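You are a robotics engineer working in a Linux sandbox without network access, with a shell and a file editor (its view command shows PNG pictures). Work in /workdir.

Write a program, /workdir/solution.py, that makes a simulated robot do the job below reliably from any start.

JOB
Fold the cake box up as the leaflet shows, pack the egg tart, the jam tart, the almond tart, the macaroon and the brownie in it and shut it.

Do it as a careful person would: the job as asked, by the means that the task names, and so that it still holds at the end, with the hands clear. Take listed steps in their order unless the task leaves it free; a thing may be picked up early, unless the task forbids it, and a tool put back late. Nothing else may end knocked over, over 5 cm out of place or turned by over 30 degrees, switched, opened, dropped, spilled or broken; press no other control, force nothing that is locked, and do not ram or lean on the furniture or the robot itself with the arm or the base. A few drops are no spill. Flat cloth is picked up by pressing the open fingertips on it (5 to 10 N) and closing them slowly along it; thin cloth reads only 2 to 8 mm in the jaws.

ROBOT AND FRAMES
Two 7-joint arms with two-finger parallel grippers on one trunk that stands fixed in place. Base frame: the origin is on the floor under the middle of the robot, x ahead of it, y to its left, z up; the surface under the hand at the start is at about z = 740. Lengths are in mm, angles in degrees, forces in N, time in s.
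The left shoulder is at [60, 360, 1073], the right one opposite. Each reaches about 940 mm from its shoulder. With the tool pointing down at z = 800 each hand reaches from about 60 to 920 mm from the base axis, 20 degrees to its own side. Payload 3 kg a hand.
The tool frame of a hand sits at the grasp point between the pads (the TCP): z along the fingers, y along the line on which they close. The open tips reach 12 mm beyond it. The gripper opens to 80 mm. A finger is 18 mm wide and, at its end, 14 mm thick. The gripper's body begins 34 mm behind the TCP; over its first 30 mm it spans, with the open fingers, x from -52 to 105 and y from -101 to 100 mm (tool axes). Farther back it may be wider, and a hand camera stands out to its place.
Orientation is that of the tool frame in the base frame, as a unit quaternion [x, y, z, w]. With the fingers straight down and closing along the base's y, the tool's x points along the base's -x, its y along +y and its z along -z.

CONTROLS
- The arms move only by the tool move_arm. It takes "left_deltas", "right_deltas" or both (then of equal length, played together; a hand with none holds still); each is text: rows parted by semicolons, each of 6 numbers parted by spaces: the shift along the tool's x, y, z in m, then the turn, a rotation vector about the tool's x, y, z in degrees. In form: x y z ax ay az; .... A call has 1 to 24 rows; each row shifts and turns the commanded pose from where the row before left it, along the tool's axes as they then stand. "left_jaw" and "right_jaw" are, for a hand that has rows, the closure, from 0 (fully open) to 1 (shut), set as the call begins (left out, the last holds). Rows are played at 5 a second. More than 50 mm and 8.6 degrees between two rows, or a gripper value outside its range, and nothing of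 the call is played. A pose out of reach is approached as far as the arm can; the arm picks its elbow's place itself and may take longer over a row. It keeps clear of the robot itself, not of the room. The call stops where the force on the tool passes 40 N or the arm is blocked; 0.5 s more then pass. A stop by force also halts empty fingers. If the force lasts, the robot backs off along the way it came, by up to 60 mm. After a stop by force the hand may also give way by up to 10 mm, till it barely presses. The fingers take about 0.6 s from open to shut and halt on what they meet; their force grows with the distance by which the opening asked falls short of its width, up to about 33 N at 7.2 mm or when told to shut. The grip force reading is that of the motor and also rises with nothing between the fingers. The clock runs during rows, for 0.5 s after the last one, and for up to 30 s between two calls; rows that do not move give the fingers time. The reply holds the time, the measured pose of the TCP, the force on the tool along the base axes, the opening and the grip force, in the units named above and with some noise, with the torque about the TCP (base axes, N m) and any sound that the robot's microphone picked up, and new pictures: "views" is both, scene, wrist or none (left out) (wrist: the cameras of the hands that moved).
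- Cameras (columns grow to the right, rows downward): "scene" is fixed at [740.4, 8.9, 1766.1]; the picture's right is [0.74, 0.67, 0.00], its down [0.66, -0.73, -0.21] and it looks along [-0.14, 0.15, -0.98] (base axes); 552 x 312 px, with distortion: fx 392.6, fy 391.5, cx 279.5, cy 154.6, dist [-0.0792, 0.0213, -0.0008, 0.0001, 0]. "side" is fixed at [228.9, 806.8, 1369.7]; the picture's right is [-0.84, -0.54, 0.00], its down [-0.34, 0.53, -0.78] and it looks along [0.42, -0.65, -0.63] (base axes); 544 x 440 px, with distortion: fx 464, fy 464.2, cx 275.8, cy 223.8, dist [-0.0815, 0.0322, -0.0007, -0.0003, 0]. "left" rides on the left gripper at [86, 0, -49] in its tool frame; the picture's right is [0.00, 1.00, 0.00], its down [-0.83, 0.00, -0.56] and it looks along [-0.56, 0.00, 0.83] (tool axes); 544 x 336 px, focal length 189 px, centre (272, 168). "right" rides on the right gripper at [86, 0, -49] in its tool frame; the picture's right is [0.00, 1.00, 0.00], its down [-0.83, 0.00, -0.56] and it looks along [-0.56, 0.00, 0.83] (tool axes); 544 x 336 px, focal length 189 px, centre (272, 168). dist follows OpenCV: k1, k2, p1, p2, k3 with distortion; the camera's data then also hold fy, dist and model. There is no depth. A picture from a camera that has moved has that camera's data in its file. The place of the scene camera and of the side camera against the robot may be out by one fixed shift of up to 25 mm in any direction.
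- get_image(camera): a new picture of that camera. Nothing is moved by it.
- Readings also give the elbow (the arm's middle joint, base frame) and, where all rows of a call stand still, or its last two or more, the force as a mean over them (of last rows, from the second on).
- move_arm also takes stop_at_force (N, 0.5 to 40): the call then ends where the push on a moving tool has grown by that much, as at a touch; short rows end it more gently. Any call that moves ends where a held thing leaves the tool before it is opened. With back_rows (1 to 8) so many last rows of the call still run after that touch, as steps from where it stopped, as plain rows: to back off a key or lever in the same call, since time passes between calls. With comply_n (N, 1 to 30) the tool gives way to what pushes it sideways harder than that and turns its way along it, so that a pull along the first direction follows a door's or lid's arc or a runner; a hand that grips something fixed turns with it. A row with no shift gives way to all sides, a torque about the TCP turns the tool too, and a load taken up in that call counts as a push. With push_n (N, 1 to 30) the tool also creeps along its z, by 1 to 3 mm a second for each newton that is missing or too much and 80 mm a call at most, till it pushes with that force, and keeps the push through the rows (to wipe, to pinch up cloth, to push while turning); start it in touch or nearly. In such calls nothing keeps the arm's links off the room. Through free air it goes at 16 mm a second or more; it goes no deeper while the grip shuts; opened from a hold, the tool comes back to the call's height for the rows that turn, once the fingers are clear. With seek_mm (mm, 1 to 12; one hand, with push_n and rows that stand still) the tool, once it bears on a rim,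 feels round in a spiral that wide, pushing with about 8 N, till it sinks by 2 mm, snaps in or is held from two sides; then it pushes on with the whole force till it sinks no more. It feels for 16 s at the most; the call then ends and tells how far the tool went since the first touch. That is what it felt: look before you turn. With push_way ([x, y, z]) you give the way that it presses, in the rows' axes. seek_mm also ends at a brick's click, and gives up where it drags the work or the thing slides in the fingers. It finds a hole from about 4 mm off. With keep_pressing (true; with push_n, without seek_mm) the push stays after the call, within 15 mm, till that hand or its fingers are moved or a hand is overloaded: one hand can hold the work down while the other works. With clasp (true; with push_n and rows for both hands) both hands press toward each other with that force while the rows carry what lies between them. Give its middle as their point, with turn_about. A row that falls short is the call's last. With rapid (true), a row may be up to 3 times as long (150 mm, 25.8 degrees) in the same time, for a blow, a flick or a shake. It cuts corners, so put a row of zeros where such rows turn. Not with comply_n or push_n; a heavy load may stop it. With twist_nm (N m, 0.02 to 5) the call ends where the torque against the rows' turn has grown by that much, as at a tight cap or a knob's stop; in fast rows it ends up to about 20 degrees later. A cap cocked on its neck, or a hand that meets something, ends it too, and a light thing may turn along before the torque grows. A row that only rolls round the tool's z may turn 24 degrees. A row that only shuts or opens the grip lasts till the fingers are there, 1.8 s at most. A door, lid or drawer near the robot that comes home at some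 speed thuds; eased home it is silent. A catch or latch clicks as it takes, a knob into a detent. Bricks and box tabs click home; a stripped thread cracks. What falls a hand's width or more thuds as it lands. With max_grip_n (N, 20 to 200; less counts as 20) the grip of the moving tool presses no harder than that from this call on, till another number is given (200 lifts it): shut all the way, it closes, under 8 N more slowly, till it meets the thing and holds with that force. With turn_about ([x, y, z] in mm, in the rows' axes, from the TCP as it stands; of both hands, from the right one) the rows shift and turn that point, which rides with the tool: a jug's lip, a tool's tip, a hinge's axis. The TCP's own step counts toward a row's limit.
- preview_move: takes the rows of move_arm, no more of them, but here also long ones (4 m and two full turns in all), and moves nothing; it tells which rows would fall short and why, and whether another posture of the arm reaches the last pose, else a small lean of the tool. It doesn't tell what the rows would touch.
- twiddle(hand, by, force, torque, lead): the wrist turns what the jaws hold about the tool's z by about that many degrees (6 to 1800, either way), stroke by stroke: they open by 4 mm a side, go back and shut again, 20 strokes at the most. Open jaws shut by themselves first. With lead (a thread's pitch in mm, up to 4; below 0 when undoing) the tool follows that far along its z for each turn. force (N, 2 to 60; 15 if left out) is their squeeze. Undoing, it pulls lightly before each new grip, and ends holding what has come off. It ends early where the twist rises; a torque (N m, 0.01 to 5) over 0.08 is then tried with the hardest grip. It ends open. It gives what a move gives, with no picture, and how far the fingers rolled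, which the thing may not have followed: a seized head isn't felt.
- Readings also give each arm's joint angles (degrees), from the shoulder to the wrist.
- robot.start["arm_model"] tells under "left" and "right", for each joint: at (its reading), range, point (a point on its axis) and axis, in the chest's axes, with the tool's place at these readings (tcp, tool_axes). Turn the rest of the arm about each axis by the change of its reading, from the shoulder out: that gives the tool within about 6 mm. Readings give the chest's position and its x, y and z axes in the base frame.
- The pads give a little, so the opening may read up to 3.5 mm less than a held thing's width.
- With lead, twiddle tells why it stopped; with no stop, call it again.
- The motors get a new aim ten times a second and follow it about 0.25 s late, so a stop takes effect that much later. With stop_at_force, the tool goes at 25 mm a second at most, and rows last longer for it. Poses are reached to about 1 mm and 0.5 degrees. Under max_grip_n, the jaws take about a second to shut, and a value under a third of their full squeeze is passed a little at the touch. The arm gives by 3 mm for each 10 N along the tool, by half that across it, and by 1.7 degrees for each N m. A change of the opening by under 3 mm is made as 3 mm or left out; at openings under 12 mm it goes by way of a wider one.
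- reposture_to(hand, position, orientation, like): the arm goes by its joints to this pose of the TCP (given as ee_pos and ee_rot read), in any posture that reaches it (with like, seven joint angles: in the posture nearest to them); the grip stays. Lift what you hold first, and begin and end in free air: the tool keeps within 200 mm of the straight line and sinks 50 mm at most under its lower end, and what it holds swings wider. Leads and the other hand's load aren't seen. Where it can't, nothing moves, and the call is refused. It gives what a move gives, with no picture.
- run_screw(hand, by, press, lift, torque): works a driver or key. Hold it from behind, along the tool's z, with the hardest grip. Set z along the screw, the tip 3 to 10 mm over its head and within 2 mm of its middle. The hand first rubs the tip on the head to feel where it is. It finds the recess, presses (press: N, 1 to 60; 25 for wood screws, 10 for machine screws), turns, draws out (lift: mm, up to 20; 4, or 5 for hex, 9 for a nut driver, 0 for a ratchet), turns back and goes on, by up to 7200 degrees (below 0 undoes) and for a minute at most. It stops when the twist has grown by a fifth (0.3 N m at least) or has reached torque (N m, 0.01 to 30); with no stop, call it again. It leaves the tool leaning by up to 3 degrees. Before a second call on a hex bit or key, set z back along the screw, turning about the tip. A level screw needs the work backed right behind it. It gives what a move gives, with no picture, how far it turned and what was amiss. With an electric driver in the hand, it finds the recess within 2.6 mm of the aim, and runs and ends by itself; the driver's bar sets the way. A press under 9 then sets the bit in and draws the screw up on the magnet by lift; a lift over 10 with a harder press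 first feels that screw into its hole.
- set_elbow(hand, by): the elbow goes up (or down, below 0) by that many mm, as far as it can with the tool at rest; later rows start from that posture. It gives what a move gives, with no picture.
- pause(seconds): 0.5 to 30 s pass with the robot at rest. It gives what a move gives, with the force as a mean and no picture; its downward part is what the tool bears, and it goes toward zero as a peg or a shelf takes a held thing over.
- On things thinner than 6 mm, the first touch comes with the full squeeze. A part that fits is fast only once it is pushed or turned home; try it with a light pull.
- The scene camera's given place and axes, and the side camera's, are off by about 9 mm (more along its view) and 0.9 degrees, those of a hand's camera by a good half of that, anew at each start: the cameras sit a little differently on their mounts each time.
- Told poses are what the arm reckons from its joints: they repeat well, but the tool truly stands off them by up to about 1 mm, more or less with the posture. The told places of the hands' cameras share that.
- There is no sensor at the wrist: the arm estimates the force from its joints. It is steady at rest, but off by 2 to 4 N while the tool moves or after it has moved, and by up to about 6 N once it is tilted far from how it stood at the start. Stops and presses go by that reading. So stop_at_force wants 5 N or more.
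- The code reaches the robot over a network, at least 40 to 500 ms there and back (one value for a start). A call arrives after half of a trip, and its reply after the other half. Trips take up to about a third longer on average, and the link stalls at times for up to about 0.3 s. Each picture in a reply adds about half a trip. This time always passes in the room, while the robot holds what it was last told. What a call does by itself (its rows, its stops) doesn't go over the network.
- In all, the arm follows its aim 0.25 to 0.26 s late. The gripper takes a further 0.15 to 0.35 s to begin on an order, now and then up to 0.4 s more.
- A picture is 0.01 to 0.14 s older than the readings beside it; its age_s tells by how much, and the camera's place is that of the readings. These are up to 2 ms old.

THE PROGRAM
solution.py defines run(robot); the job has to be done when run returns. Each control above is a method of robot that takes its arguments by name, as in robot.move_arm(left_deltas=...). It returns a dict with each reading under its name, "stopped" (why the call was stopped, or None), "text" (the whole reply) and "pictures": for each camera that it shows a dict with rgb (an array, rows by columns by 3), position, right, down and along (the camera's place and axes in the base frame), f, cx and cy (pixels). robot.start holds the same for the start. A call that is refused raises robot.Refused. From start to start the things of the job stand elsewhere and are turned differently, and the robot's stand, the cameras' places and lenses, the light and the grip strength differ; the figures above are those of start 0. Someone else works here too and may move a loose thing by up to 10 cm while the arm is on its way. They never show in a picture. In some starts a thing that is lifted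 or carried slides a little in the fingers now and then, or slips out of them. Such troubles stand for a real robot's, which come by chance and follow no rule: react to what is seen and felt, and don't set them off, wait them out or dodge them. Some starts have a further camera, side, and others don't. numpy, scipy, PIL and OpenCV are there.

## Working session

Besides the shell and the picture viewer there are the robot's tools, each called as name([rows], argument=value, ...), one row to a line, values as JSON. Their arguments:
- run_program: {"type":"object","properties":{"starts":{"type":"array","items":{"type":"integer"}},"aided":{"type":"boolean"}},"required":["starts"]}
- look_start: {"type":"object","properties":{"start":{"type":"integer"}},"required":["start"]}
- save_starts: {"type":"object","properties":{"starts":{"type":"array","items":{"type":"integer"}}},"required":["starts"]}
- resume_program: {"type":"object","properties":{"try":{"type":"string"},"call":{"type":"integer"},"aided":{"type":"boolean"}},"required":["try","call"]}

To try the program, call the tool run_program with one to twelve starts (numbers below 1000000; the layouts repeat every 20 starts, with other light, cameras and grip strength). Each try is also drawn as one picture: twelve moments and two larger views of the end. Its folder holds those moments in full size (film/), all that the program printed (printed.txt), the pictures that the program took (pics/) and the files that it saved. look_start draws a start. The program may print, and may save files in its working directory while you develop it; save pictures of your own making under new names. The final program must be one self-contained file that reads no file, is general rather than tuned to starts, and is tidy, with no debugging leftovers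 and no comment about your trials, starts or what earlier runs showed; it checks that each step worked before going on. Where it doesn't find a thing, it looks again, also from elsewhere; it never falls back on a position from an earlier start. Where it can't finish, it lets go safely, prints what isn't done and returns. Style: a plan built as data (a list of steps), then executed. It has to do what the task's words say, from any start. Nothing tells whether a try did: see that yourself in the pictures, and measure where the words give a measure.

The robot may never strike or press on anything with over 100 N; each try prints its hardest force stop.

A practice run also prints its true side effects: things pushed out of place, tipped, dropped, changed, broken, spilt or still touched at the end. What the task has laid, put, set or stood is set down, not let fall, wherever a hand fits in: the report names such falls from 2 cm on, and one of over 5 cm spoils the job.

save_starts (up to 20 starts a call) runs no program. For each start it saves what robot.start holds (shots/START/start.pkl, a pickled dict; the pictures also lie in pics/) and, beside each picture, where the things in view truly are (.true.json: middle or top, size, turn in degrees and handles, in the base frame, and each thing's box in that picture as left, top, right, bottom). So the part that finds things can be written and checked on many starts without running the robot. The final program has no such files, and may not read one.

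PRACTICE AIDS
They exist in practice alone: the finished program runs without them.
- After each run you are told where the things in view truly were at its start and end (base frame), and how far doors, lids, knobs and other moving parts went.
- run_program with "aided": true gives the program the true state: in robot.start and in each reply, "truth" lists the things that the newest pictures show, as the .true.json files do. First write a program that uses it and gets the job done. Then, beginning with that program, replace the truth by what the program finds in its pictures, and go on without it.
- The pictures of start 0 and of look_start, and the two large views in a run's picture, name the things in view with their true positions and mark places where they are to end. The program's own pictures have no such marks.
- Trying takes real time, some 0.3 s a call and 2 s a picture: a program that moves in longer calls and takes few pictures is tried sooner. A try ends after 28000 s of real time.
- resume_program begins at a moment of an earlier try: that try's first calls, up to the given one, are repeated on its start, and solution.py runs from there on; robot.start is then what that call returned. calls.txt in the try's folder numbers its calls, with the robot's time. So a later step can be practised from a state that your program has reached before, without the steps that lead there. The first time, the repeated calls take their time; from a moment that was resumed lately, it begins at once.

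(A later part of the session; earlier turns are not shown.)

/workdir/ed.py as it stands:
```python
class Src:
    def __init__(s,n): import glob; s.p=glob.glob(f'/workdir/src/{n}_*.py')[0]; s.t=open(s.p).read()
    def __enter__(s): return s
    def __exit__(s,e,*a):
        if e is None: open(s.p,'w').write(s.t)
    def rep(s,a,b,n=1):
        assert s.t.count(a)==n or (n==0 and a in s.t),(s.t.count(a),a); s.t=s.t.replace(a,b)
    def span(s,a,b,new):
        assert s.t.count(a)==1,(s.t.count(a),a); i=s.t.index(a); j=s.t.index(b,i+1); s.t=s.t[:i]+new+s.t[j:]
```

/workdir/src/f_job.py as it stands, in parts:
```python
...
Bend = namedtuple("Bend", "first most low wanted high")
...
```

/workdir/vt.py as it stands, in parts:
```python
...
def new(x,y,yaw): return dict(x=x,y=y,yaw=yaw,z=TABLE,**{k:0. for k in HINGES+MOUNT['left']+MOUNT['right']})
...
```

```bash
cd /workdir && cut -c1-170 runs/052_start10/log.txt | sed 's/ q\[.*//' | tail -26
```

```text
  157 t269 l _exp:1450 n3 p[124.1  29.4  48.2] F[1.  0.5 0. ] o0/33
SNAP start left [601.0, 111.0, 742.0] 0.0 tilt0 LF=-2 LS=90 RS=71
  159 t272 l _exp:1452 n6 p[102.4  30.5  55.3] F[ 2.2  0.7 -1.6] o0/33
SNAP a90 left [601.0, 111.0, 743.0] 0.0 tilt1 LF=-2 LS=91 RS=91
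  161 t274 l _exp:1452 n4 p[87.3 29.8 54.1] F[3.7 0.7 0.5] o0/32
SNAP a112 left [601.0, 111.0, 743.0] 0.0 tilt1 LF=-2 LS=91 RS=112
  163 t276 l _exp:1452 n3 p[79.9 30.4 50.4] F[ 4.4  1.7 -0.8] o0/33
SNAP a125 left [600.0, 111.0, 743.0] 1.0 tilt1 LF=-2 LS=91 RS=124
  165 t277 l _exp:1452 n2 p[75.8 30.5 46.4] F[ 5.2  1.3 -0.5] o0/32
SNAP a135 left [600.0, 111.0, 742.0] 1.0 tilt1 LF=-2 LS=91 RS=132
  167 t279 l _exp:1452 n2 p[72.4 31.1 42.3] F[7.8 2.4 1.4] o0/33
SNAP a145 left [599.0, 112.0, 741.0] 1.0 tilt0 LF=-2 LS=90 RB=-2 RF=-2 RS=137
  169 t280 l _exp:1452 n2 p[70.  31.2 39.9] F[9.2 0.9 7.8] o0/32
SNAP a155 left [599.0, 112.0, 741.0] 1.0 tilt0 LF=-2 LS=90 RB=-7 RF=-7 RS=140
  171 t282 l _exp:1452 n1 p[68.7 31.2 38.5] F[7.3 1.6 9.5] o0/33
SNAP a160 left [599.0, 112.0, 741.0] 1.0 tilt0 LF=-2 LS=90 RB=-13 RF=-13 RS=143
  173 t284 l _exp:1452 n4 p[72.7 30.3 43.4] F[3.6 1.4 0.1] o0/33
SNAP a140 left [599.0, 111.0, 742.0] 1.0 tilt0 LF=-2 LS=90 RB=-6 RF=-6 RS=136
  175 t286 l _exp:1452 n4 p[82.3 29.1 51.4] F[ 2.2 -0.2 -2.4] o0/33
SNAP a120 left [600.0, 111.0, 742.0] 1.0 tilt0 LF=-2 LS=90 RB=-3 RF=-2 RS=120
  177 t289 l _exp:1452 n4 p[95.1 29.  56. ] F[ 1.9 -1.3 -1.1] o0/33
SNAP a100 left [600.0, 111.0, 742.0] 1.0 tilt0 LF=-2 LS=90 RB=-3 RF=-2 RS=100
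  179 t291 l _exp:1452 n4 p[109.7  28.8  54.5] F[ 0.5 -1.6  0.6] o0/33
SNAP a78 left [601.0, 110.0, 742.0] 0.0 tilt0 LF=-2 LS=90 RB=-3 RF=-2 RS=83
  181 t293 l _exp:1453 n3 p[109.   28.8 119.5] F[-0.  -1.6 -1. ] o0/33
SNAP up left [601.0, 110.0, 742.0] 0.0 tilt0 LB=-3 LF=-2 LS=90 RB=-3 RF=-2 RS=83
```

```bash
cd /workdir && python - <<'EOF'
from ed import Src
with Src('f') as s:
    s.rep('Bend(155, 159, 82, 85, 97)','Bend(162, 168, 81, 85, 97)')
EOF
./build && timeout 500 python mock2.py 3 10 12 2>&1 | tail -15
```

```text
layout 3 edge 391 pmax -88.0 406 calls 815 s
    fold up the right side | l reposture 
    fold the left lid wing | l hook_lid_flap:1149 clear(12,cam,l5); l reposture 
layout 10 edge 494 pmax -188.0 406 calls 819 s
    fold the left lid wing | l hook_lid_flap:1149 clear(15,cam,l5); l reposture 
layout 12 edge 341 pmax -14.0 407 calls 820 s
    fold up the right side | l reposture 
    fold up the front wall | r raise_front:1048 clear(15,l5,l6)
    fold the left lid wing | l hook_lid_flap:1149 clear(12,cam,l5); l reposture ; l hook_lid_flap:1152 clear(24,l5,l5)
```

run_program(starts=[3,10,12], aided=true)

```text
start 3: the program ran to its end; ended at 541 s after 239 calls; force stops 0; side effects: none; picture: runs/053_start3/film.png
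truly, at the start (base frame, mm): cake box middle [626.0, 154.0, 741.0], turned 6.0 degrees; egg tart middle [515.0, -88.0, 761.0], turned -90.0 degrees; cake box inside top [626.0, 156.0, 743.0], turned 6.0 degrees; jam tart middle [515.0, -172.0, 761.0], turned -86.0 degrees; almond tart middle [600.0, -88.0, 761.0], turned -82.0 degrees; macaroon middle [600.0, -172.0, 762.0], turned -78.0 degrees; brownie middle [685.0, -130.0, 761.0], turned -74.0 degrees; blue saucer middle [720.0, -350.0, 758.0], turned -90.0 degrees; cake box back wall middle [614.0, 269.0, 741.0], turned to -0.0 degrees (shut 90.0, open 0.0); cake box right back ear middle [724.0, 280.0, 741.0], turned to 0.0 degrees (shut 90.0, open 0.0); cake box right side middle [736.0, 165.0, 741.0], turned to 0.0 degrees (shut 90.0, open 0.0); cake box left back ear middle [504.0, 257.0, 741.0], turned to 0.0 degrees (shut 90.0, open 0.0); cake box left side middle [516.0, 142.0, 741.0], turned to 0.0 degrees (shut 90.0, open 0.0); red napkin middle [568.0, -527.0, 768.0], its own corners [[547.0, -497.0, 741.0], [566.0, -651.0, 741.0], [664.0, -463.0, 767.0], [582.0, -378.0, 749.0]], 21% lying open; brown pastry board middle [600.0, -130.0, 745.0], turned -90.0 degrees; cake box lid middle [602.0, 379.0, 741.0], turned to 0.0 degrees (shut 90.0, open 0.0)
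truly, at the end (base frame, mm): cake box middle [562.0, 109.0, 742.0], turned 0.0 degrees; egg tart middle [515.0, -88.0, 761.0], turned -90.0 degrees; cake box inside top [562.0, 111.0, 743.0], turned 0.0 degrees; jam tart middle [515.0, -172.0, 761.0], turned -86.0 degrees; almond tart middle [600.0, -88.0, 761.0], turned -82.0 degrees; macaroon middle [600.0, -172.0, 762.0], turned -78.0 degrees; brownie middle [685.0, -130.0, 761.0], turned -74.0 degrees; cake box lid middle [563.0, 336.0, 741.0], turned to 0.0 degrees (shut 90.0, open 0.0); brown pastry board middle [600.0, -130.0, 745.0], turned -90.0 degrees; cake box wall top middle [561.0, 21.0, 790.0], turned to 82.4 degrees (shut 90.0, open 0.0); cake box lid flap middle [563.0, 442.0, 742.0], turned to 0.0 degrees (shut 90.0, open 0.0); cake box right lid wing middle [663.0, 338.0, 742.0], turned to 0.2 degrees (shut 90.0, open 0.0); cake box left lid wing middle [462.0, 339.0, 742.0], turned to 0.1 degrees (shut 90.0, open 0.0); cake box front wall middle [561.0, 18.0, 766.0], turned to 89.4 degrees (shut 90.0, open 0.0); cake box inner wall middle [561.0, 25.0, 767.0], turned to 96.6 degrees (shut 90.0, open 0.0); cake box back wall middle [562.0, 225.0, 742.0], turned to -0.0 degrees (shut 90.0, open 0.0)
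truly, parts that move: cake box back wall turns from 90 (shut) to 0 (open) degrees: -0 at the start, -2.1 to -0 on the way, -0 at the end; cake box right back ear turns from 90 (shut) to 0 (open) degrees: 0 at the start, -8.5 to 171.4 on the way, 90.5 at the end; cake box right side turns from 90 (shut) to 0 (open) degrees: 0 at the start, 0 to 141.6 on the way, 88.9 at the end; cake box left back ear turns from 90 (shut) to 0 (open) degrees: 0 at the start, -10.5 to 170.7 on the way, 90.1 at the end; cake box left side turns from 90 (shut) to 0 (open) degrees: 0 at the start, 0 to 142.9 on the way, 88.9 at the end; cake box lid turns from 90 (shut) to 0 (open) degrees: 0 at the start, 0 to 1.6 on the way, 0 at the end; cake box inner wall turns from 90 (shut) to 0 (open) degrees: 0 at the start, 0 to 107.2 on the way, 96.6 at the end; cake box wall top turns from 90 (shut) to 0 (open) degrees: -0 at the start, -0 to 98.1 on the way, 82.4 at the end
Could not lock the inner wall's tabs: the tabs are not in their slots
FAILED at step 11 call 239

start 10: the program ran to its end; ended at 560 s after 257 calls; force stops 1, the hardest at 43 N; side effects: none; picture: runs/053_start10/film.png
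truly, at the start (base frame, mm): cake box middle [660.0, 58.0, 741.0], turned 0.0 degrees; egg tart middle [615.0, -188.0, 761.0], turned -90.0 degrees; cake box inside top [660.0, 60.0, 743.0], turned 0.0 degrees; jam tart middle [615.0, -272.0, 761.0], turned -86.0 degrees; almond tart middle [700.0, -188.0, 761.0], turned -82.0 degrees; macaroon middle [700.0, -272.0, 762.0], turned -78.0 degrees; brownie middle [785.0, -230.0, 761.0], turned -74.0 degrees; brown pastry board middle [700.0, -230.0, 745.0], turned -90.0 degrees; cake box back wall middle [661.0, 174.0, 741.0], turned to -0.0 degrees (shut 90.0, open 0.0); cake box left back ear middle [551.0, 175.0, 741.0], turned to 0.0 degrees (shut 90.0, open 0.0); cake box lid middle [662.0, 285.0, 741.0], turned to 0.0 degrees (shut 90.0, open 0.0); cake box right back ear middle [772.0, 173.0, 741.0], turned to 0.0 degrees (shut 90.0, open 0.0); cake box left lid wing middle [561.0, 289.0, 741.0], turned to 0.0 degrees (shut 90.0, open 0.0); red napkin middle [668.0, -627.0, 768.0], its own corners [[647.0, -597.0, 741.0], [666.0, -751.0, 741.0], [764.0, -563.0, 767.0], [682.0, -478.0, 749.0]], 21% lying open; cake box left side middle [550.0, 59.0, 741.0], turned to 0.0 degrees (shut 90.0, open 0.0); cake box right lid wing middle [763.0, 287.0, 741.0], turned to 0.0 degrees (shut 90.0, open 0.0)
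truly, at the end (base frame, mm): cake box middle [596.0, 113.0, 742.0], turned 0.0 degrees; egg tart middle [615.0, -188.0, 761.0], turned -90.0 degrees; cake box inside top [596.0, 114.0, 743.0], turned 0.0 degrees; jam tart middle [615.0, -272.0, 761.0], turned -86.0 degrees; almond tart middle [700.0, -188.0, 761.0], turned -82.0 degrees; macaroon middle [700.0, -272.0, 762.0], turned -78.0 degrees; brownie middle [785.0, -230.0, 761.0], turned -74.0 degrees; cake box inner wall middle [596.0, 6.0, 805.0], turned to 21.0 degrees (shut 90.0, open 0.0); cake box lid middle [595.0, 339.0, 741.0], turned to 0.3 degrees (shut 90.0, open 0.0); cake box wall top middle [596.0, -8.0, 782.0], turned to 53.0 degrees (shut 90.0, open 0.0); cake box left lid wing middle [494.0, 342.0, 742.0], turned to 0.1 degrees (shut 90.0, open 0.0); cake box lid flap middle [594.0, 445.0, 742.0], turned to 0.1 degrees (shut 90.0, open 0.0); cake box right lid wing middle [695.0, 343.0, 742.0], turned to 0.1 degrees (shut 90.0, open 0.0); cake box front wall middle [596.0, 6.0, 760.0], turned to 50.9 degrees (shut 90.0, open 0.0); cake box back wall middle [595.0, 228.0, 742.0], turned to -0.3 degrees (shut 90.0, open 0.0); cake box left front ear middle [535.0, 20.0, 769.0], turned to 82.4 degrees (shut 90.0, open 0.0)
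truly, parts that move: cake box back wall turns from 90 (shut) to 0 (open) degrees: -0 at the start, -1.9 to 0.1 on the way, -0.3 at the end; cake box left back ear turns from 90 (shut) to 0 (open) degrees: 0 at the start, -12.9 to 172 on the way, 90.5 at the end; cake box lid turns from 90 (shut) to 0 (open) degrees: 0 at the start, 0 to 0.3 on the way, 0.3 at the end; cake box right back ear turns from 90 (shut) to 0 (open) degrees: 0 at the start, -10.8 to 169.2 on the way, 88.4 at the end; cake box left lid wing turns from 90 (shut) to 0 (open) degrees: 0 at the start, 0 to 0.1 on the way, 0.1 at the end; cake box left side turns from 90 (shut) to 0 (open) degrees: 0 at the start, 0 to 144.1 on the way, 83 at the end; cake box right lid wing turns from 90 (shut) to 0 (open) degrees: 0 at the start, 0 to 0.1 on the way, 0.1 at the end; cake box inner wall turns from 90 (shut) to 0 (open) degrees: 0 at the start, -14.2 to 45.3 on the way, 21 at the end
Could not lock the inner wall's tabs: the right arm stopped: stopped in row 3 (right hand): the force on the tool passed its limit at 43 N (the readings are from after the stop); the commanded pose is now the measured one
FAILED at step 11 call 257

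start 12: the program ran to its end; ended at 42 s after 23 calls; force stops 0; side effects: none; picture: runs/053_start12/film.png
truly, at the start (base frame, mm): cake box middle [612.0, 265.0, 741.0], turned 15.0 degrees; egg tart middle [584.0, -98.0, 761.0], turned 92.0 degrees; cake box inside top [611.0, 267.0, 743.0], turned 15.0 degrees; jam tart middle [581.0, -14.0, 761.0], turned 96.0 degrees; almond tart middle [500.0, -102.0, 761.0], turned 100.0 degrees; macaroon middle [496.0, -18.0, 762.0], turned 104.0 degrees; brownie middle [413.0, -63.0, 761.0], turned 108.0 degrees; blue saucer middle [670.0, -250.0, 758.0], turned -90.0 degrees; glass holder middle [790.0, -247.0, 775.0], turned -90.0 degrees; brown pastry board middle [498.0, -60.0, 745.0], turned 92.0 degrees; white serving board middle [765.0, -250.0, 745.0], turned -90.0 degrees; cake box left side middle [505.0, 237.0, 741.0], turned to 0.0 degrees (shut 90.0, open 0.0); cake box left back ear middle [475.0, 348.0, 741.0], turned to 0.0 degrees (shut 90.0, open 0.0); tall coffee glass middle [885.0, -270.0, 806.0], turned -90.0 degrees; cake box left front ear middle [535.0, 123.0, 741.0], turned to -0.0 degrees (shut 90.0, open 0.0); cake box inner wall middle [655.0, 101.0, 741.0], turned to 0.0 degrees (shut 90.0, open 0.0)
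truly, at the end (base frame, mm): cake box middle [612.0, 265.0, 741.0], turned 15.0 degrees; egg tart middle [584.0, -98.0, 761.0], turned 92.0 degrees; cake box inside top [611.0, 267.0, 743.0], turned 15.0 degrees; jam tart middle [581.0, -14.0, 761.0], turned 96.0 degrees; almond tart middle [500.0, -102.0, 761.0], turned 100.0 degrees; macaroon middle [496.0, -18.0, 762.0], turned 104.0 degrees; brownie middle [413.0, -63.0, 761.0], turned 108.0 degrees; cake box lid middle [553.0, 484.0, 741.0], turned to 0.0 degrees (shut 90.0, open 0.0); cake box inner wall middle [655.0, 101.0, 741.0], turned to 0.0 degrees (shut 90.0, open 0.0); cake box wall top middle [649.0, 127.0, 741.0], turned to -0.0 degrees (shut 90.0, open 0.0); cake box lid flap middle [526.0, 586.0, 741.0], turned to 0.0 degrees (shut 90.0, open 0.0); cake box left lid wing middle [455.0, 461.0, 741.0], turned to 0.0 degrees (shut 90.0, open 0.0); cake box right lid wing middle [650.0, 513.0, 741.0], turned to 0.0 degrees (shut 90.0, open 0.0); cake box front wall middle [641.0, 153.0, 741.0], turned to -0.0 degrees (shut 90.0, open 0.0); cake box back wall middle [582.0, 377.0, 741.0], turned to -0.0 degrees (shut 90.0, open 0.0); cake box right front ear middle [749.0, 180.0, 741.0], turned to -0.0 degrees (shut 90.0, open 0.0)
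truly, parts that move: cake box left side turns from 90 (shut) to 0 (open) degrees: 0 at the start, 0 to 0 on the way, 0 at the end; cake box left back ear turns from 90 (shut) to 0 (open) degrees: 0 at the start, 0 to 0 on the way, 0 at the end; cake box left front ear turns from 90 (shut) to 0 (open) degrees: -0 at the start, -0 to -0 on the way, -0 at the end; cake box inner wall turns from 90 (shut) to 0 (open) degrees: 0 at the start, 0 to 0 on the way, 0 at the end; cake box wall top turns from 90 (shut) to 0 (open) degrees: -0 at the start, -0 to -0 on the way, -0 at the end; cake box front wall turns from 90 (shut) to 0 (open) degrees: -0 at the start, -0 to -0 on the way, -0 at the end; cake box right front ear turns from 90 (shut) to 0 (open) degrees: -0 at the start, -0 to -0 on the way, -0 at the end; cake box right side turns from 90 (shut) to 0 (open) degrees: 0 at the start, 0 to 0 on the way, 0 at the end
Could not find the blank, the table's edge and the pastries: not to be seen: brownie
FAILED at step 0 call 23
```

```bash
cd /workdir; ./lg 053_start3 10 200 | cut -c1-190; grep -E 'LOOK|tru|STEP' runs/053_start3/log.txt | cut -c1-150 | head -60
```

```text
STEP 10 call 191 t416 fold up the front wall
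 192 t420 l pinch:705<raise_front:1035 n15 p[-86.3 50.1 82.5] F[0.8 -0.3 0.8] o54/0 
 193 t422 l pinch:706<raise_front:1035 n4 p[-86.5 35. 41. ] F[1. 0.4 2.2] o54/0 
 194 t424 l pinch:708<raise_front:1035 n4 p[-86.5 35. 41. ] F[0.8 0.4 2.1] o3/27 
 195 t427 l heave:714<raise_front:1040 n10 p[-86.8 35.1 96.1] F[3.1 2.6 -1.3] o3/27 
 196 t433 r raise_front:1041 n24 p[-55.3 -225.6 124.1] F[1.1 1.4 -1.6] o0/21 
 197 t434 r raise_front:1041 n5 p[-61.6 -224.3 64.4] F[-0.5 0.5 -1.5] o0/21 
 198 t437 r raise_front:1042 n7 p[-59.6 -194.4 27.6] F[1.6 -10.1 -4. ] o0/21 
 199 t440 l heave:714<raise_front:1043 n11 p[-85.7 35.6 40.3] F[-0.5 1.8 17.9] o3/27 
 200 t444 r raise_front:1044 n18 p[-62.6 -112.1 90.5] F[1. -0.1 -0.5] o0/21 
 201 t450 r raise_front:1048 n20 p[-45.4 -60.2 67.6] F[-1.4 1.2 3.7] o0/21 
 202 t452 r raise_front:1048 n5 p[-39.3 -59.3 56.6] F[0. 2.8 4.8] o0/21 
 203 t454 r raise_front:1048 n5 p[-36.5 -61.7 44.6] F[0.1 5.8 2.3] o0/21 
 204 t456 r raise_front:1053 n9 p[-40.4 -97.8 100.2] F[1.6 1.4 -2.6] o0/21 
 205 t458 r raise_front:1055 n6 p[-40.6 -168.3 130. ] F[1.3 1.6 -1.8] o0/21 
 206 t464 r park:694<raise_front:1056 n24 p[-4.5 -317.3 185.2] F[0.4 0.7 0.2] o0/20 
 207 t466 r park:694<raise_front:1056 n3 p[0.5 -336.2 191.2] F[-0.3 1.1 0.3] o0/21 
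 208 t467 l heave:714<slide:718<raise_front:1057 n2 p[-86.4 35. 41.9] F[1.8 2.1 -0.1] o3/27 
 209 t470 l slide:721<raise_front:1057 n11 p[-86.7 35. 42.4] F[1.1 1.8 0.6] o3/27 
 210 t472 l unpinch:725<raise_front:1058 n1 p[-86.8 34.8 42.4] F[0.8 1.7 0.8] o40/0 
 211 t473 l unpinch:726<raise_front:1058 n3 p[-87.3 55.8 98.6] F[1.7 1.4 1.4] o40/0 
 212 t477 l picture:749<look_for:762 n15 p[-45.7 0.6 165.8] F[3.6 0. 1.4] o40/0 
 213 t477 pic left picture:750<look_for:762<look:756
LOOK est [560.3, 110.3] -0.6 FW=6 IW=58 LB=89 LF=83 LS=84 RB=90 RF=82 RS=81 WT=52 agree 0.77 cpu 1.5
 tru [562.0, 111.0, 742.0] 0.0 FW=50 IW=16 LB=90 LF=83 LS=82 RB=90 RS=81 WT=53
STEP 11 call 213 t477 lock the inner wall's tabs
 214 t484 l lock_front:1076 n17 p[1.3 217. 25.7] F[2.8 1. 0.7] o0/21 
 215 t486 l lock_front:1077 n5 p[1.1 217. 16.4] F[-1.6 -1. 16.3] o0/21 
 216 t490 r lock_front:1079 n15 p[0.1 -175.2 101.4] F[-1.5 2.2 0.1] o54/0 
 217 t492 r lock_front:1080 n3 p[-0.3 -175.6 67.1] F[-0.9 0.4 -0.8] o54/0 
 218 t497 r lock_front:1081 n24 p[1.3 -78. 65.7] F[-1.6 -4.7 11.2] o53/0 
 219 t499 r lock_front:1085 n5 p[1.3 -71.3 58.2] F[-2.6 -6.1 15.2] o44/0 
 220 t501 r lock_front:1085 n3 p[-0.2 -72.7 42.8] F[0.2 2.1 1.1] o42/0 
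 221 t502 r lock_front:1085 n3 p[0. -75.5 37.5] F[0.3 3.7 1.2] o37/1 
 222 t503 r lock_front:1085 n2 p[-0. -78. 33.2] F[-0.7 1.7 3.7] o31/1 
 223 t505 r lock_front:1085 n2 p[0. -81.3 29.1] F[-0.9 1.6 3.9] o24/2 
 224 t507 r lock_front:1085 n2 p[0.1 -83. 29.1] F[-0.4 2.7 6.7] o21/15 
 225 t508 r lock_front:1087 n3 p[-0.1 -83.5 29.1] F[1.2 7.5 3.5] o20/24 
 226 t511 r lock_front:1091 n4 p[-1.3 -92.2 30.2] F[-2.6 7.4 2.4] o9/27 
 227 t513 r lock_front:1093 n5 p[0.1 -90.6 30.2] F[-5.5 -5.3 18.1] o9/28 
 228 t514 r lock_front:1093 n1 p[0.1 -90.5 30.2] F[-5.3 -5.2 18.1] o9/26 
 229 t515 r lock_front:1093 n1 p[0.1 -90.5 30.1] F[-5.2 -5. 18. ] o9/27 
 230 t516 r lock_front:1093 n1 p[0.1 -90.4 30.1] F[-5.2 -4.9 17.7] o9/27 
 231 t517 r lock_front:1093 n1 p[0.1 -90.4 30.1] F[-5.1 -4.9 17.8] o9/27 
 232 t519 r lock_front:1094 n1 p[-0.6 -89.7 26.2] F[-1. 0.5 -1.1] o30/0 
 233 t521 r lock_front:1095 n4 p[0.2 -89.2 83.1] F[-0. 0.6 -0.7] o30/0 
 234 t523 r lock_front:1097 n3 p[0.5 -89. 83.6] F[-0.5 0.4 -1.3] o0/19 
 235 t526 r lock_front:1098 n10 p[-1.2 -88.7 63.3] F[-2.8 0.3 13.9] o0/19 heard: click, click
 236 t530 r park:694<lock_front:1099 n16 p[0.2 -235.2 191. ] F[-1.9 1.7 -0.6] o0/19 
 237 t535 l picture:749<look_for:762 n17 p[-44.8 0.2 165.2] F[1.2 0.2 2.1] o0/21 
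 238 t535 pic left picture:750<look_for:762<look:756
LOOK est [562.1, 108.3] -0.2 FW=54 IW=21 LB=89 LF=80 LS=89 RB=90 RF=80 RS=87 WT=52 agree 0.76 cpu 1.6
 tru [562.0, 109.0, 742.0] 0.0 FW=89 IW=97 LB=90 LF=90 LS=89 RB=90 RS=89 WT=82
 239 t541 l park:694<let_go:734 n13 p[-0.1 235.5 189.5] F[1.7 0.6 1.2] o0/21 
STEP 0 call 0 t0 find the blank, the table's edge and the pastries
STEP 1 call 17 t41 fold up the left side
LOOK est [494.0, 187.6] 6.1  agree 0.95 cpu 0.2
     tru [494.0, 188.0, 742.0] 6.0 tilt0 
LOOK est [498.7, 188.0] 6.1 LS=77 agree 0.88 cpu 0.3
     tru [498.0, 189.0, 742.0] 6.0 tilt0 LS=77
STEP 2 call 54 t110 fold up the right side
LOOK est [437.2, 187.0] -0.0 LS=90 agree 0.82 cpu 0.1
     tru [438.0, 187.0, 742.0] 0.0 tilt0 LS=89
LOOK est [432.0, 185.6] -0.1 LS=77 RS=78 agree 0.94 cpu 0.3
     tru [432.0, 186.0, 742.0] 0.0 tilt0 LS=76 RS=77
STEP 3 call 98 t191 slide the blank back onto the table
LOOK est [554.6, 210.9] -1.5 LS=76 RS=79 agree 0.94 cpu 0.2
     tru [554.0, 212.0, 742.0] -1.0 tilt0 LS=77 RS=76
STEP 4 call 109 t216 set the left side upright
LOOK est [555.3, 211.6] -1.5 LS=81 RS=78 agree 0.84 cpu 0.2
     tru [555.0, 212.0, 742.0] -1.0 tilt0 LB=-3 LF=-3 LS=81 RS=77
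STEP 5 call 123 t250 set the right side upright
LOOK est [556.0, 211.3] -1.5 LS=81 RS=81 agree 0.81 cpu 0.2
     tru [556.0, 212.0, 742.0] -1.0 tilt0 LB=-3 LF=-3 LS=81 RS=81
STEP 6 call 137 t284 fold in the left front ear
LOOK est [556.7, 211.7] -1.8 LF=84 LS=82 RS=83 agree 0.86 cpu 0.2
     tru [556.0, 212.0, 742.0] -2.0 tilt0 LB=-3 LF=83 LS=82 RS=81
STEP 7 call 150 t314 fold in the right front ear
LOOK est [558.3, 212.3] -2.0 LF=84 LS=82 RF=82 RS=83 agree 0.86 cpu 0.2
     tru [558.0, 213.0, 742.0] -2.0 tilt0 LB=-3 LF=83 LS=81 RF=81 RS=81
STEP 8 call 163 t346 fold in the right back ear
LOOK est [558.0, 211.4] -1.8 LF=84 LS=81 RB=90 RF=81 RS=82 agree 0.87 cpu 0.2
     tru [558.0, 212.0, 742.0] -2.0 tilt0 LB=-3 LF=83 LS=81 RB=91 RF=81 RS=81
STEP 9 call 177 t382 fold in the left back ear
LOOK est [558.1, 210.8] -1.9 LB=90 LF=84 LS=82 RB=90 RF=81 RS=82 agree 0.91 cpu 0.2
     tru [558.0, 211.0, 742.0] -2.0 tilt0 LB=90 LF=83 LS=82 RB=91 RF=81 RS=81
STEP 10 call 191 t416 fold up the front wall
LOOK est [560.3, 110.3] -0.6 FW=6 IW=58 LB=89 LF=83 LS=84 RB=90 RF=82 RS=81 WT=52 agree 0.77 cpu 1.5
     tru [562.0, 111.0, 742.0] 0.0 tilt0 FW=50 IW=16 LB=90 LF=83 LS=82 RB=90 RS=81 WT=53
STEP 11 call 213 t477 lock the inner wall's tabs
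LOOK est [562.1, 108.3] -0.2 FW=54 IW=21 LB=89 LF=80 LS=89 RB=90 RF=80 RS=87 WT=52 agree 0.76 cpu 1.6
     tru [562.0, 109.0, 742.0] 0.0 tilt0 FW=89 IW=97 LB=90 LF=90 LS=89 RB=90 RS=89 WT=82
```

```bash
cd /workdir && ./lg 053_start10 10 200 | cut -c1-190; cat runs/053_start12/log.txt | cut -c1-150
```

```text
STEP 10 call 221 t467 fold up the front wall
 222 t471 l pinch:705<raise_front:1035 n15 p[-87.2 50.8 83.2] F[0.3 0.1 -1. ] o54/0 
 223 t473 l pinch:706<raise_front:1035 n4 p[-87.5 36. 40.7] F[1.1 -1. -0.7] o54/0 
 224 t475 l pinch:708<raise_front:1035 n4 p[-87.5 36.2 40.8] F[1.2 -1.1 -0.4] o3/44 
 225 t478 l heave:714<raise_front:1040 n10 p[-86.7 35.6 96.6] F[0.4 -1.4 -1.5] o3/44 
 226 t484 r raise_front:1041 n24 p[-54.6 -224.9 125.5] F[2.3 2. 0.1] o0/34 
 227 t486 r raise_front:1041 n5 p[-62. -223.4 64.3] F[-0.1 2.8 0.2] o0/34 
 228 t488 r raise_front:1042 n7 p[-60.1 -195.9 28.3] F[0.4 -13.7 -3.8] o0/34 
 229 t491 l heave:714<raise_front:1043 n11 p[-86.2 36.6 40.9] F[-1.6 3.3 15.5] o3/44 
 230 t495 r raise_front:1044 n18 p[-62.2 -110.4 90.5] F[1.3 -0.3 -0.7] o0/34 
 231 t500 r raise_front:1048 n20 p[-44.4 -58.6 67.3] F[-2.1 1.8 4.6] o0/34 
 232 t503 r raise_front:1048 n5 p[-40.6 -57.3 56.4] F[0.3 2.3 4.2] o0/34 
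 233 t505 r raise_front:1048 n5 p[-35.5 -60.3 45.7] F[-0.5 4.7 5. ] o0/34 
 234 t507 r raise_front:1053 n9 p[-40.2 -96.5 100.2] F[1.8 1.4 -0.5] o0/33 
 235 t509 r raise_front:1055 n6 p[-40.1 -166.8 131.5] F[-0.3 0.5 0.8] o0/33 
 236 t515 r park:694<raise_front:1056 n24 p[-4.2 -227.4 184.5] F[1.1 2.1 0.1] o0/34 
 237 t516 r park:694<raise_front:1056 n3 p[0.4 -235. 191.9] F[0.2 1.8 -0.4] o0/34 
 238 t518 l heave:714<slide:718<raise_front:1057 n2 p[-87.3 35.5 41.8] F[0.6 0.2 0.6] o3/44 
 239 t519 l slide:721<raise_front:1057 n2 p[-87.6 36.2 41.9] F[0.5 -0.5 -1.5] o3/44 
 240 t521 l unpinch:725<raise_front:1058 n1 p[-87.5 36.2 42.1] F[-0.3 -0.9 -0.9] o40/0 
 241 t522 l unpinch:726<raise_front:1058 n3 p[-87. 56.4 97.6] F[-0.2 -1.6 -2. ] o40/0 
 242 t526 l picture:749<look_for:762 n15 p[-45.3 0.7 165. ] F[0.1 -0.5 -0.3] o40/0 
 243 t526 pic left picture:750<look_for:762<look:756
LOOK est [593.9, 110.6] 0.2 FW=36 IW=64 LB=90 LF=81 LS=85 RB=89 RF=82 RS=83 WT=52 agree 0.71 cpu 1.5
 tru [595.0, 111.0, 742.0] 0.0 FW=50 IW=14 LB=91 LF=82 LS=83 RB=88 RF=83 RS=82 WT=53
STEP 11 call 243 t526 lock the inner wall's tabs
 244 t532 l lock_front:1076 n16 p[0.4 217.1 24.2] F[1.3 -0.4 -0.8] o0/33 
 245 t534 l lock_front:1077 n5 p[-0.2 216.5 16.4] F[-6.3 -3.3 20.3] o0/34 
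 246 t537 r lock_front:1079 n14 p[-0.2 -139.1 109.2] F[1.3 0.3 0.8] o54/0 
 247 t539 r lock_front:1080 n3 p[-0.5 -138.5 75.9] F[0.3 1.5 2.8] o54/0 
 248 t543 r lock_front:1081 n16 p[-0.4 -77.2 62.9] F[1. -0.5 1.3] o54/0 
 249 t545 r lock_front:1085 n5 p[-0.6 -71.8 59.1] F[-4.3 -9.1 18.8] o45/0 
 250 t546 r lock_front:1085 n3 p[-0.5 -70.8 58.3] F[-8.8 -7.4 32.7] o45/11 
 251 t548 r lock_front:1085 n3 p[0.7 -70.5 58.1] F[0.6 -0.8 2.8] o40/13 STOP stopped in row 3 (right hand): the force on the tool passed its limit at 43 N (t
 252 t550 r release:743<let_go:734 n1 p[0.4 -70.5 58.3] F[-1.3 1. 1. ] o60/0 
 253 t552 r release:744<let_go:734 n6 p[0.5 -71.5 126.9] F[-0.9 3. -1.2] o60/0 
 254 t555 r park:694<let_go:734 n14 p[-0.2 -231.9 191.6] F[-0.2 2.2 0.7] o60/0 
 255 t556 l release:743<let_go:734 n1 p[1.4 217. 16.9] F[0.1 -0.3 4.3] o0/34 
 256 t558 l release:744<let_go:734 n6 p[0.2 231.3 84.1] F[0.8 -0.7 -1.3] o0/34 
 257 t560 l park:694<let_go:734 n4 p[-0.4 234.9 189. ] F[1.3 -0.9 -1.2] o0/34 
STEP 0 call 0 t0 find the blank, the table's edge and the pastries
  1 t0 pic left find_blank:799<survey:810
  2 t8 r travel:688<park:694<survey:811 n16 p[   0.1 -235.7  189.9] F[0.3 0.  2.3] o80/0 q[ 10  42  26  85  -3  53 -74] 
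  3 t10 l travel:688<picture:749<survey:812 n11 p[-40.2 150.3 230.2] F[-1.1 -0.3 -0.4] o80/0 q[  6  -4 -12 140  -1  45 -79] 
  4 t10 pic left picture:750<survey:812
  5 t14 l travel:688<picture:749<survey:812 n13 p[-59.4  79.8 230.6] F[ 1.3  1.  -0.8] o80/0 q[  6  -5  -3 140   0  44  19] 
  6 t14 pic left picture:750<survey:812
  7 t17 l travel:688<picture:749<survey:812 n13 p[-41.1  29.6 230.5] F[ 1.7  3.1 -0.5] o80/0 q[  7   1   2 134   0  45 113] 
  8 t17 pic left picture:750<survey:812
  9 t23 l travel:688<park:694<survey:814 n24 p[ -3.3 219.6 192.4] F[1.1 0.  0.8] o80/0 q[-10   5  -7 135  22  43 -94] 
  10 t24 l travel:688<park:694<survey:814 n2 p[  1.1 235.5 189.4] F[-0.7  2.3  0.3] o80/0 q[ -12    6   -7  133   23   44 -111] 
  11 t25 r travel:688<picture:749<survey:815 n3 p[ -70.3 -169.5  210.2] F[1.5 0.3 2.5] o80/0 q[ 23  33  22  92 -14  57 -57] 
  12 t25 pic right picture:750<survey:815
  13 t28 r travel:688<picture:749<survey:815 n13 p[ -79.3 -160.5  189.6] F[ 2.4 -0.8  2.1] o80/0 q[36 32  7 94 -4 54 29] 
  14 t28 pic right picture:750<survey:815
  15 t31 r travel:688<find_pastries:829<survey:822 n5 p[-194.8 -216.6  269.7] F[ 2.4 -0.9  1.7] o80/0 q[ 35   6   6 121  -1  54  42] 
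  16 t31 pic right find_pastries:830<survey:822
  17 t33 r travel:688<find_pastries:829<survey:822 n3 p[ -97.6 -242.5  269.8] F[ 1.  -0.9  1.6] o80/0 q[ 32  19   4 102  -2  59  36] 
  18 t33 pic right find_pastries:830<survey:822
  19 t36 r travel:688<find_pastries:829<survey:822 n6 p[-281.7 -192.2  269.8] F[0.8 1.3 0.1] o80/0 q[ 38  -5  10 134   1  51  47] 
  20 t36 pic right find_pastries:830<survey:822
  21 t38 r travel:688<find_pastries:829<survey:822 n5 p[-197.1 -339.9  270.5] F[-0.4 -0.1  1.9] o80/0 q[ 28  -1   0 129   0  52  28] 
  22 t38 pic right find_pastries:830<survey:822
  23 t42 r travel:688<park:694<let_go:734 n16 p[   0.  -234.9  190.2] F[ 0.  -0.9  2. ] o80/0 q[ 19  40  14  84   7  54 -80] 
```

```bash
cd /workdir && cat vt.py | head -60; ls runs/053_start12/pics | head -30; ls runs/053_start3/pics | tail; python - <<'EOF'
from PIL import Image
import glob
f=sorted(glob.glob('runs/053_start12/pics/*right.png'))[-4:]
im=Image.new('RGB',(1088,672))
for i,p in enumerate(f): im.paste(Image.open(p),(544*(i%2),336*(i//2)))
im.save('tmp/a.png')
EOF
```

```text
"""offline vision helpers"""
import glob,json,time
exec(''.join(open(f).read() for f in sorted(glob.glob('/workdir/src/[abc]_*.py'))))
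from tools import pic,load,truth,mosaic
np.set_printoptions(precision=2,suppress=True,linewidth=200)
CM=np.array([[0,1,0],[-.8271,0,-.562],[-.562,0,.8271]]).T
def mk(p,hand,opening=80):
    Rc=np.array([p[k] for k in('right','down','along')]).T; R=Rc@CM.T
    return View(hand,p,Pose(np.array(p['position'])-R@(86,0,-49),R),opening)
def vf(f,opening=80): return mk(pic(f),'left' if 'left' in f else 'right',opening)
def new(x,y,yaw): return dict(x=x,y=y,yaw=yaw,z=TABLE,**{k:0. for k in HINGES+MOUNT['left']+MOUNT['right']})
def draw(st,v,sc=2,shape=None,im=None):
    if im is None: im=cv2.resize(v.rgb[:,:,::-1].astype(np.uint8),None,fx=sc,fy=sc,interpolation=cv2.INTER_CUBIC)
    e=(shape or card(PANELS))(st,v); o,s=find_steps(e,2)
    for p,g in zip(e.pixels,(abs(o)<1.3)&(s>.06)): cv2.circle(im,tuple(int(a) for a in ((p+.5)*sc-.5)*16),16,(0,200,0) if g else (255,0,255),-1,cv2.LINE_AA,4)
    return im
def mfree(h): return dict(zip(MOUNT[h],[8,8,8,1,1,1]))
000_left.json
000_left.png
000_right.json
000_right.png
000_scene.json
000_scene.png
000_side.json
000_side.png
001_left.json
001_left.png
005_left.json
005_left.png
008_left.json
008_left.png
010_left.json
010_left.png
015_right.json
015_right.png
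018_right.json
018_right.png
020_right.json
020_right.png
022_right.json
022_right.png
025_right.json
025_right.png
027_right.json
027_right.png
198_left.json
198_left.png
213_left.json
213_left.png
229_left.json
229_left.png
253_left.json
253_left.png
280_left.json
280_left.png
```

View /workdir/tmp/a.png

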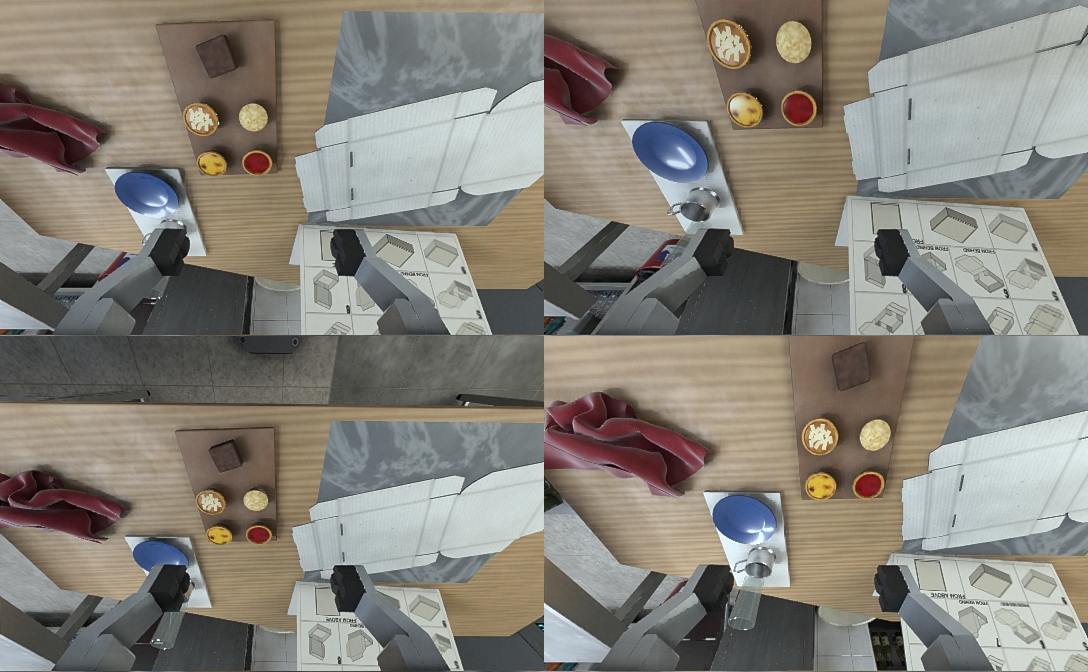

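```bash
cd /workdir && cat tools.py | head -50; cat tmp/t10.py | head -40; ls runs/053_start12/pics/*true* 2>/dev/null | head -3; ls shots | head -50 | tr '\n' ' '; ls shots/12 shots/12/pics; cat runs/053_start12/pics/020_right.json | head -c 600
```

```text
import numpy as np, cv2, pickle, json, glob, sys
def mosaic(ims, cols, out, scale=1.0, labels=None):
    ims=[cv2.resize(i,None,fx=scale,fy=scale,interpolation=cv2.INTER_CUBIC if scale>1 else cv2.INTER_AREA) for i in ims]
    h=max(i.shape[0] for i in ims); w=max(i.shape[1] for i in ims)
    rows=(len(ims)+cols-1)//cols
    M=np.zeros((rows*h,cols*w,3),np.uint8)
    for k,i in enumerate(ims):
        r,c=divmod(k,cols); M[r*h:r*h+i.shape[0],c*w:c*w+i.shape[1]]=i
        if labels: cv2.putText(M,str(labels[k]),(c*w+4,r*h+16),0,0.55,(0,255,0),2)
    cv2.imwrite(out,M)
def load(s): return pickle.load(open(f'/workdir/shots/{s}/start.pkl','rb'))
def truth(s):
    T={}
    for f in glob.glob(f'/workdir/shots/{s}/pics/*.true.json'):
        for t in json.load(open(f))['things']: T[t['name']]=t
    return T
def ray(p,u,v):
    K=np.array([[p['f'],0,p['cx']],[0,p.get('fy',p['f']),p['cy']],[0,0,1.]])
    d=np.array(p.get('dist',np.zeros(5)),float)
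    n=cv2.undistortPoints(np.array([[[u,v]]],float),K,d)[0,0]
    r=np.array(p['right'])*n[0]+np.array(p['down'])*n[1]+np.array(p['along'])
    return np.array(p['position'],float),r/np.linalg.norm(r)
def onz(p,u,v,z):
    o,r=ray(p,u,v); return o+r*(z-o[2])/r[2]
def tri(rays):
    A=sum(np.eye(3)-np.outer(r,r) for o,r in rays); b=sum((np.eye(3)-np.outer(r,r))@o for o,r in rays)
    return np.linalg.solve(A,b)
def proj(p,X):
    X=np.atleast_2d(X)-np.array(p['position'])
    z=X@np.array(p['along']); x=X@np.array(p['right'])/z; y=X@np.array(p['down'])/z
    if 'dist' in p:
        k1,k2,p1,p2,k3=p['dist']; r2=x*x+y*y; s=1+k1*r2+k2*r2**2+k3*r2**3
        x,y=x*s+2*p1*x*y+p2*(r2+2*x*x), y*s+p1*(r2+2*y*y)+2*p2*x*y
    return np.stack([x*p['f']+p['cx'],y*p.get('fy',p['f'])+p['cy']],-1)
def pic(path):
    p=json.load(open(path.replace('.png','.json'))); p['bgr']=cv2.imread(path); p['rgb']=p['bgr'][:,:,::-1]; return p
def rect(p,c,yaw,xr,yr,z,sc):
    xs=np.arange(xr[0],xr[1],1/sc); ys=np.arange(yr[1],yr[0],-1/sc)
    X,Y=np.meshgrid(xs,ys); a=np.radians(yaw)
    W=np.stack([c[0]+X*np.cos(a)-Y*np.sin(a),c[1]+X*np.sin(a)+Y*np.cos(a),X*0+z],-1).reshape(-1,3)
    uv=proj(p,W).reshape(*X.shape,2).astype(np.float32)
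    return cv2.remap(np.ascontiguousarray(p['rgb'][:,:,::-1]),uv[...,0],uv[...,1],cv2.INTER_CUBIC)
def ticks(im,xr,yr,sc,step=20):
    for x in range(int(np.ceil(xr[0]/step))*step,int(xr[1]),step):
        u=int((x-xr[0])*sc); cv2.line(im,(u,0),(u,12),(255,0,0),1); cv2.putText(im,str(x),(u-12,24),0,0.4,(255,0,0),1)
    for y in range(int(np.ceil(yr[0]/step))*step,int(yr[1]),step):
        v=int((yr[1]-y)*sc); cv2.line(im,(0,v),(12,v),(255,0,0),1); cv2.putText(im,str(y),(14,v+4),0,0.4,(255,0,0),1)
    return im
import sys; sys.path.insert(0,'/workdir')
exec(open('/workdir/vt.py').read())
d=sys.argv[1]; fs=[f for f in sorted(glob.glob(f'/workdir/runs/{d}/pics/*.png')) if ('left' in f or 'right' in f) and '/000' not in f][:6]
V=[vf(f) for f in fs]; blank=card(PANELS,outline_only=True); PLACE={"x": 8, "y": 8, "yaw": 3}
box=new(V[0].tool.p[0]+60,V[0].tool.p[1]-60,0); search_place(box,V[0],card(PANELS),240,40); print([box[k] for k in PLACE])
fit(box,V[:1],blank,{**PLACE,**mfree('left')},(12,8,4,2)); print([box[k] for k in PLACE],agreement(box,V[:1],blank))
box=new(*[box[k] for k in PLACE])
fit(box,V[1:],blank,{**PLACE,**mfree('left'),**mfree('right')},(16,12,8,4,2,2)); print([box[k] for k in PLACE],[round(agreement(box,[v],blank),2) for v in V],np.array([box[k] for k in MOUNT['left']+MOUNT['right']]))
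mosaic([draw(box,v,.8,blank) for v in V],3,'/workdir/tmp/a.png')
0 1 10 11 12 13 14 15 16 17 18 19 2 3 4 5 6 7 8 9 shots/12:
pics
start.pkl

shots/12/pics:
000_left.json
000_left.png
000_left.true.json
000_right.json
000_right.png
000_right.true.json
000_scene.json
000_scene.png
000_scene.true.json
000_side.json
000_side.png
000_side.true.json
{"position": [396.4, 4.5, 1058.2], "right": [0.002, 1.0, -0.0041], "down": [0.8269, 0.0006, 0.5624], "along": [0.5624, -0.0045, -0.8269], "f": 189.4, "cx": 272.0, "cy": 168.0, "age_s": 0.041}
```

save_starts(starts=[20,21,22,23,24,25,26,27,28,29,30,31,32,33,34,35,36,38,39,40])

```text
shots/20: start.pkl, pics/000_scene.true.json, pics/000_right.true.json, pics/000_left.true.json, pics/000_side.true.json
shots/21: start.pkl, pics/000_scene.true.json, pics/000_right.true.json, pics/000_left.true.json, pics/000_side.true.json
shots/22: start.pkl, pics/000_scene.true.json, pics/000_right.true.json, pics/000_left.true.json, pics/000_side.true.json
shots/23: start.pkl, pics/000_scene.true.json, pics/000_right.true.json, pics/000_left.true.json, pics/000_side.true.json
shots/24: start.pkl, pics/000_scene.true.json, pics/000_right.true.json, pics/000_left.true.json, pics/000_side.true.json
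shots/25: start.pkl, pics/000_scene.true.json, pics/000_right.true.json, pics/000_left.true.json, pics/000_side.true.json
shots/26: start.pkl, pics/000_scene.true.json, pics/000_right.true.json, pics/000_left.true.json, pics/000_side.true.json
shots/27: start.pkl, pics/000_scene.true.json, pics/000_right.true.json, pics/000_left.true.json, pics/000_side.true.json
shots/28: start.pkl, pics/000_scene.true.json, pics/000_right.true.json, pics/000_left.true.json, pics/000_side.true.json
shots/29: start.pkl, pics/000_scene.true.json, pics/000_right.true.json, pics/000_left.true.json, pics/000_side.true.json
shots/30: start.pkl, pics/000_scene.true.json, pics/000_right.true.json, pics/000_left.true.json, pics/000_side.true.json
shots/31: start.pkl, pics/000_scene.true.json, pics/000_right.true.json, pics/000_left.true.json, pics/000_side.true.json
shots/32: start.pkl, pics/000_scene.true.json, pics/000_right.true.json, pics/000_left.true.json, pics/000_side.true.json
shots/33: start.pkl, pics/000_scene.true.json, pics/000_right.true.json, pics/000_left.true.json, pics/000_side.true.json
shots/34: start.pkl, pics/000_scene.true.json, pics/000_right.true.json, pics/000_left.true.json, pics/000_side.true.json
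shots/35: start.pkl, pics/000_scene.true.json, pics/000_right.true.json, pics/000_left.true.json, pics/000_side.true.json
shots/36: start.pkl, pics/000_scene.true.json, pics/000_right.true.json, pics/000_left.true.json, pics/000_side.true.json
shots/38: start.pkl, pics/000_scene.true.json, pics/000_right.true.json, pics/000_left.true.json, pics/000_side.true.json
shots/39: start.pkl, pics/000_scene.true.json, pics/000_right.true.json, pics/000_left.true.json, pics/000_side.true.json
shots/40: start.pkl, pics/000_scene.true.json, pics/000_right.true.json, pics/000_left.true.json, pics/000_side.true.json
```

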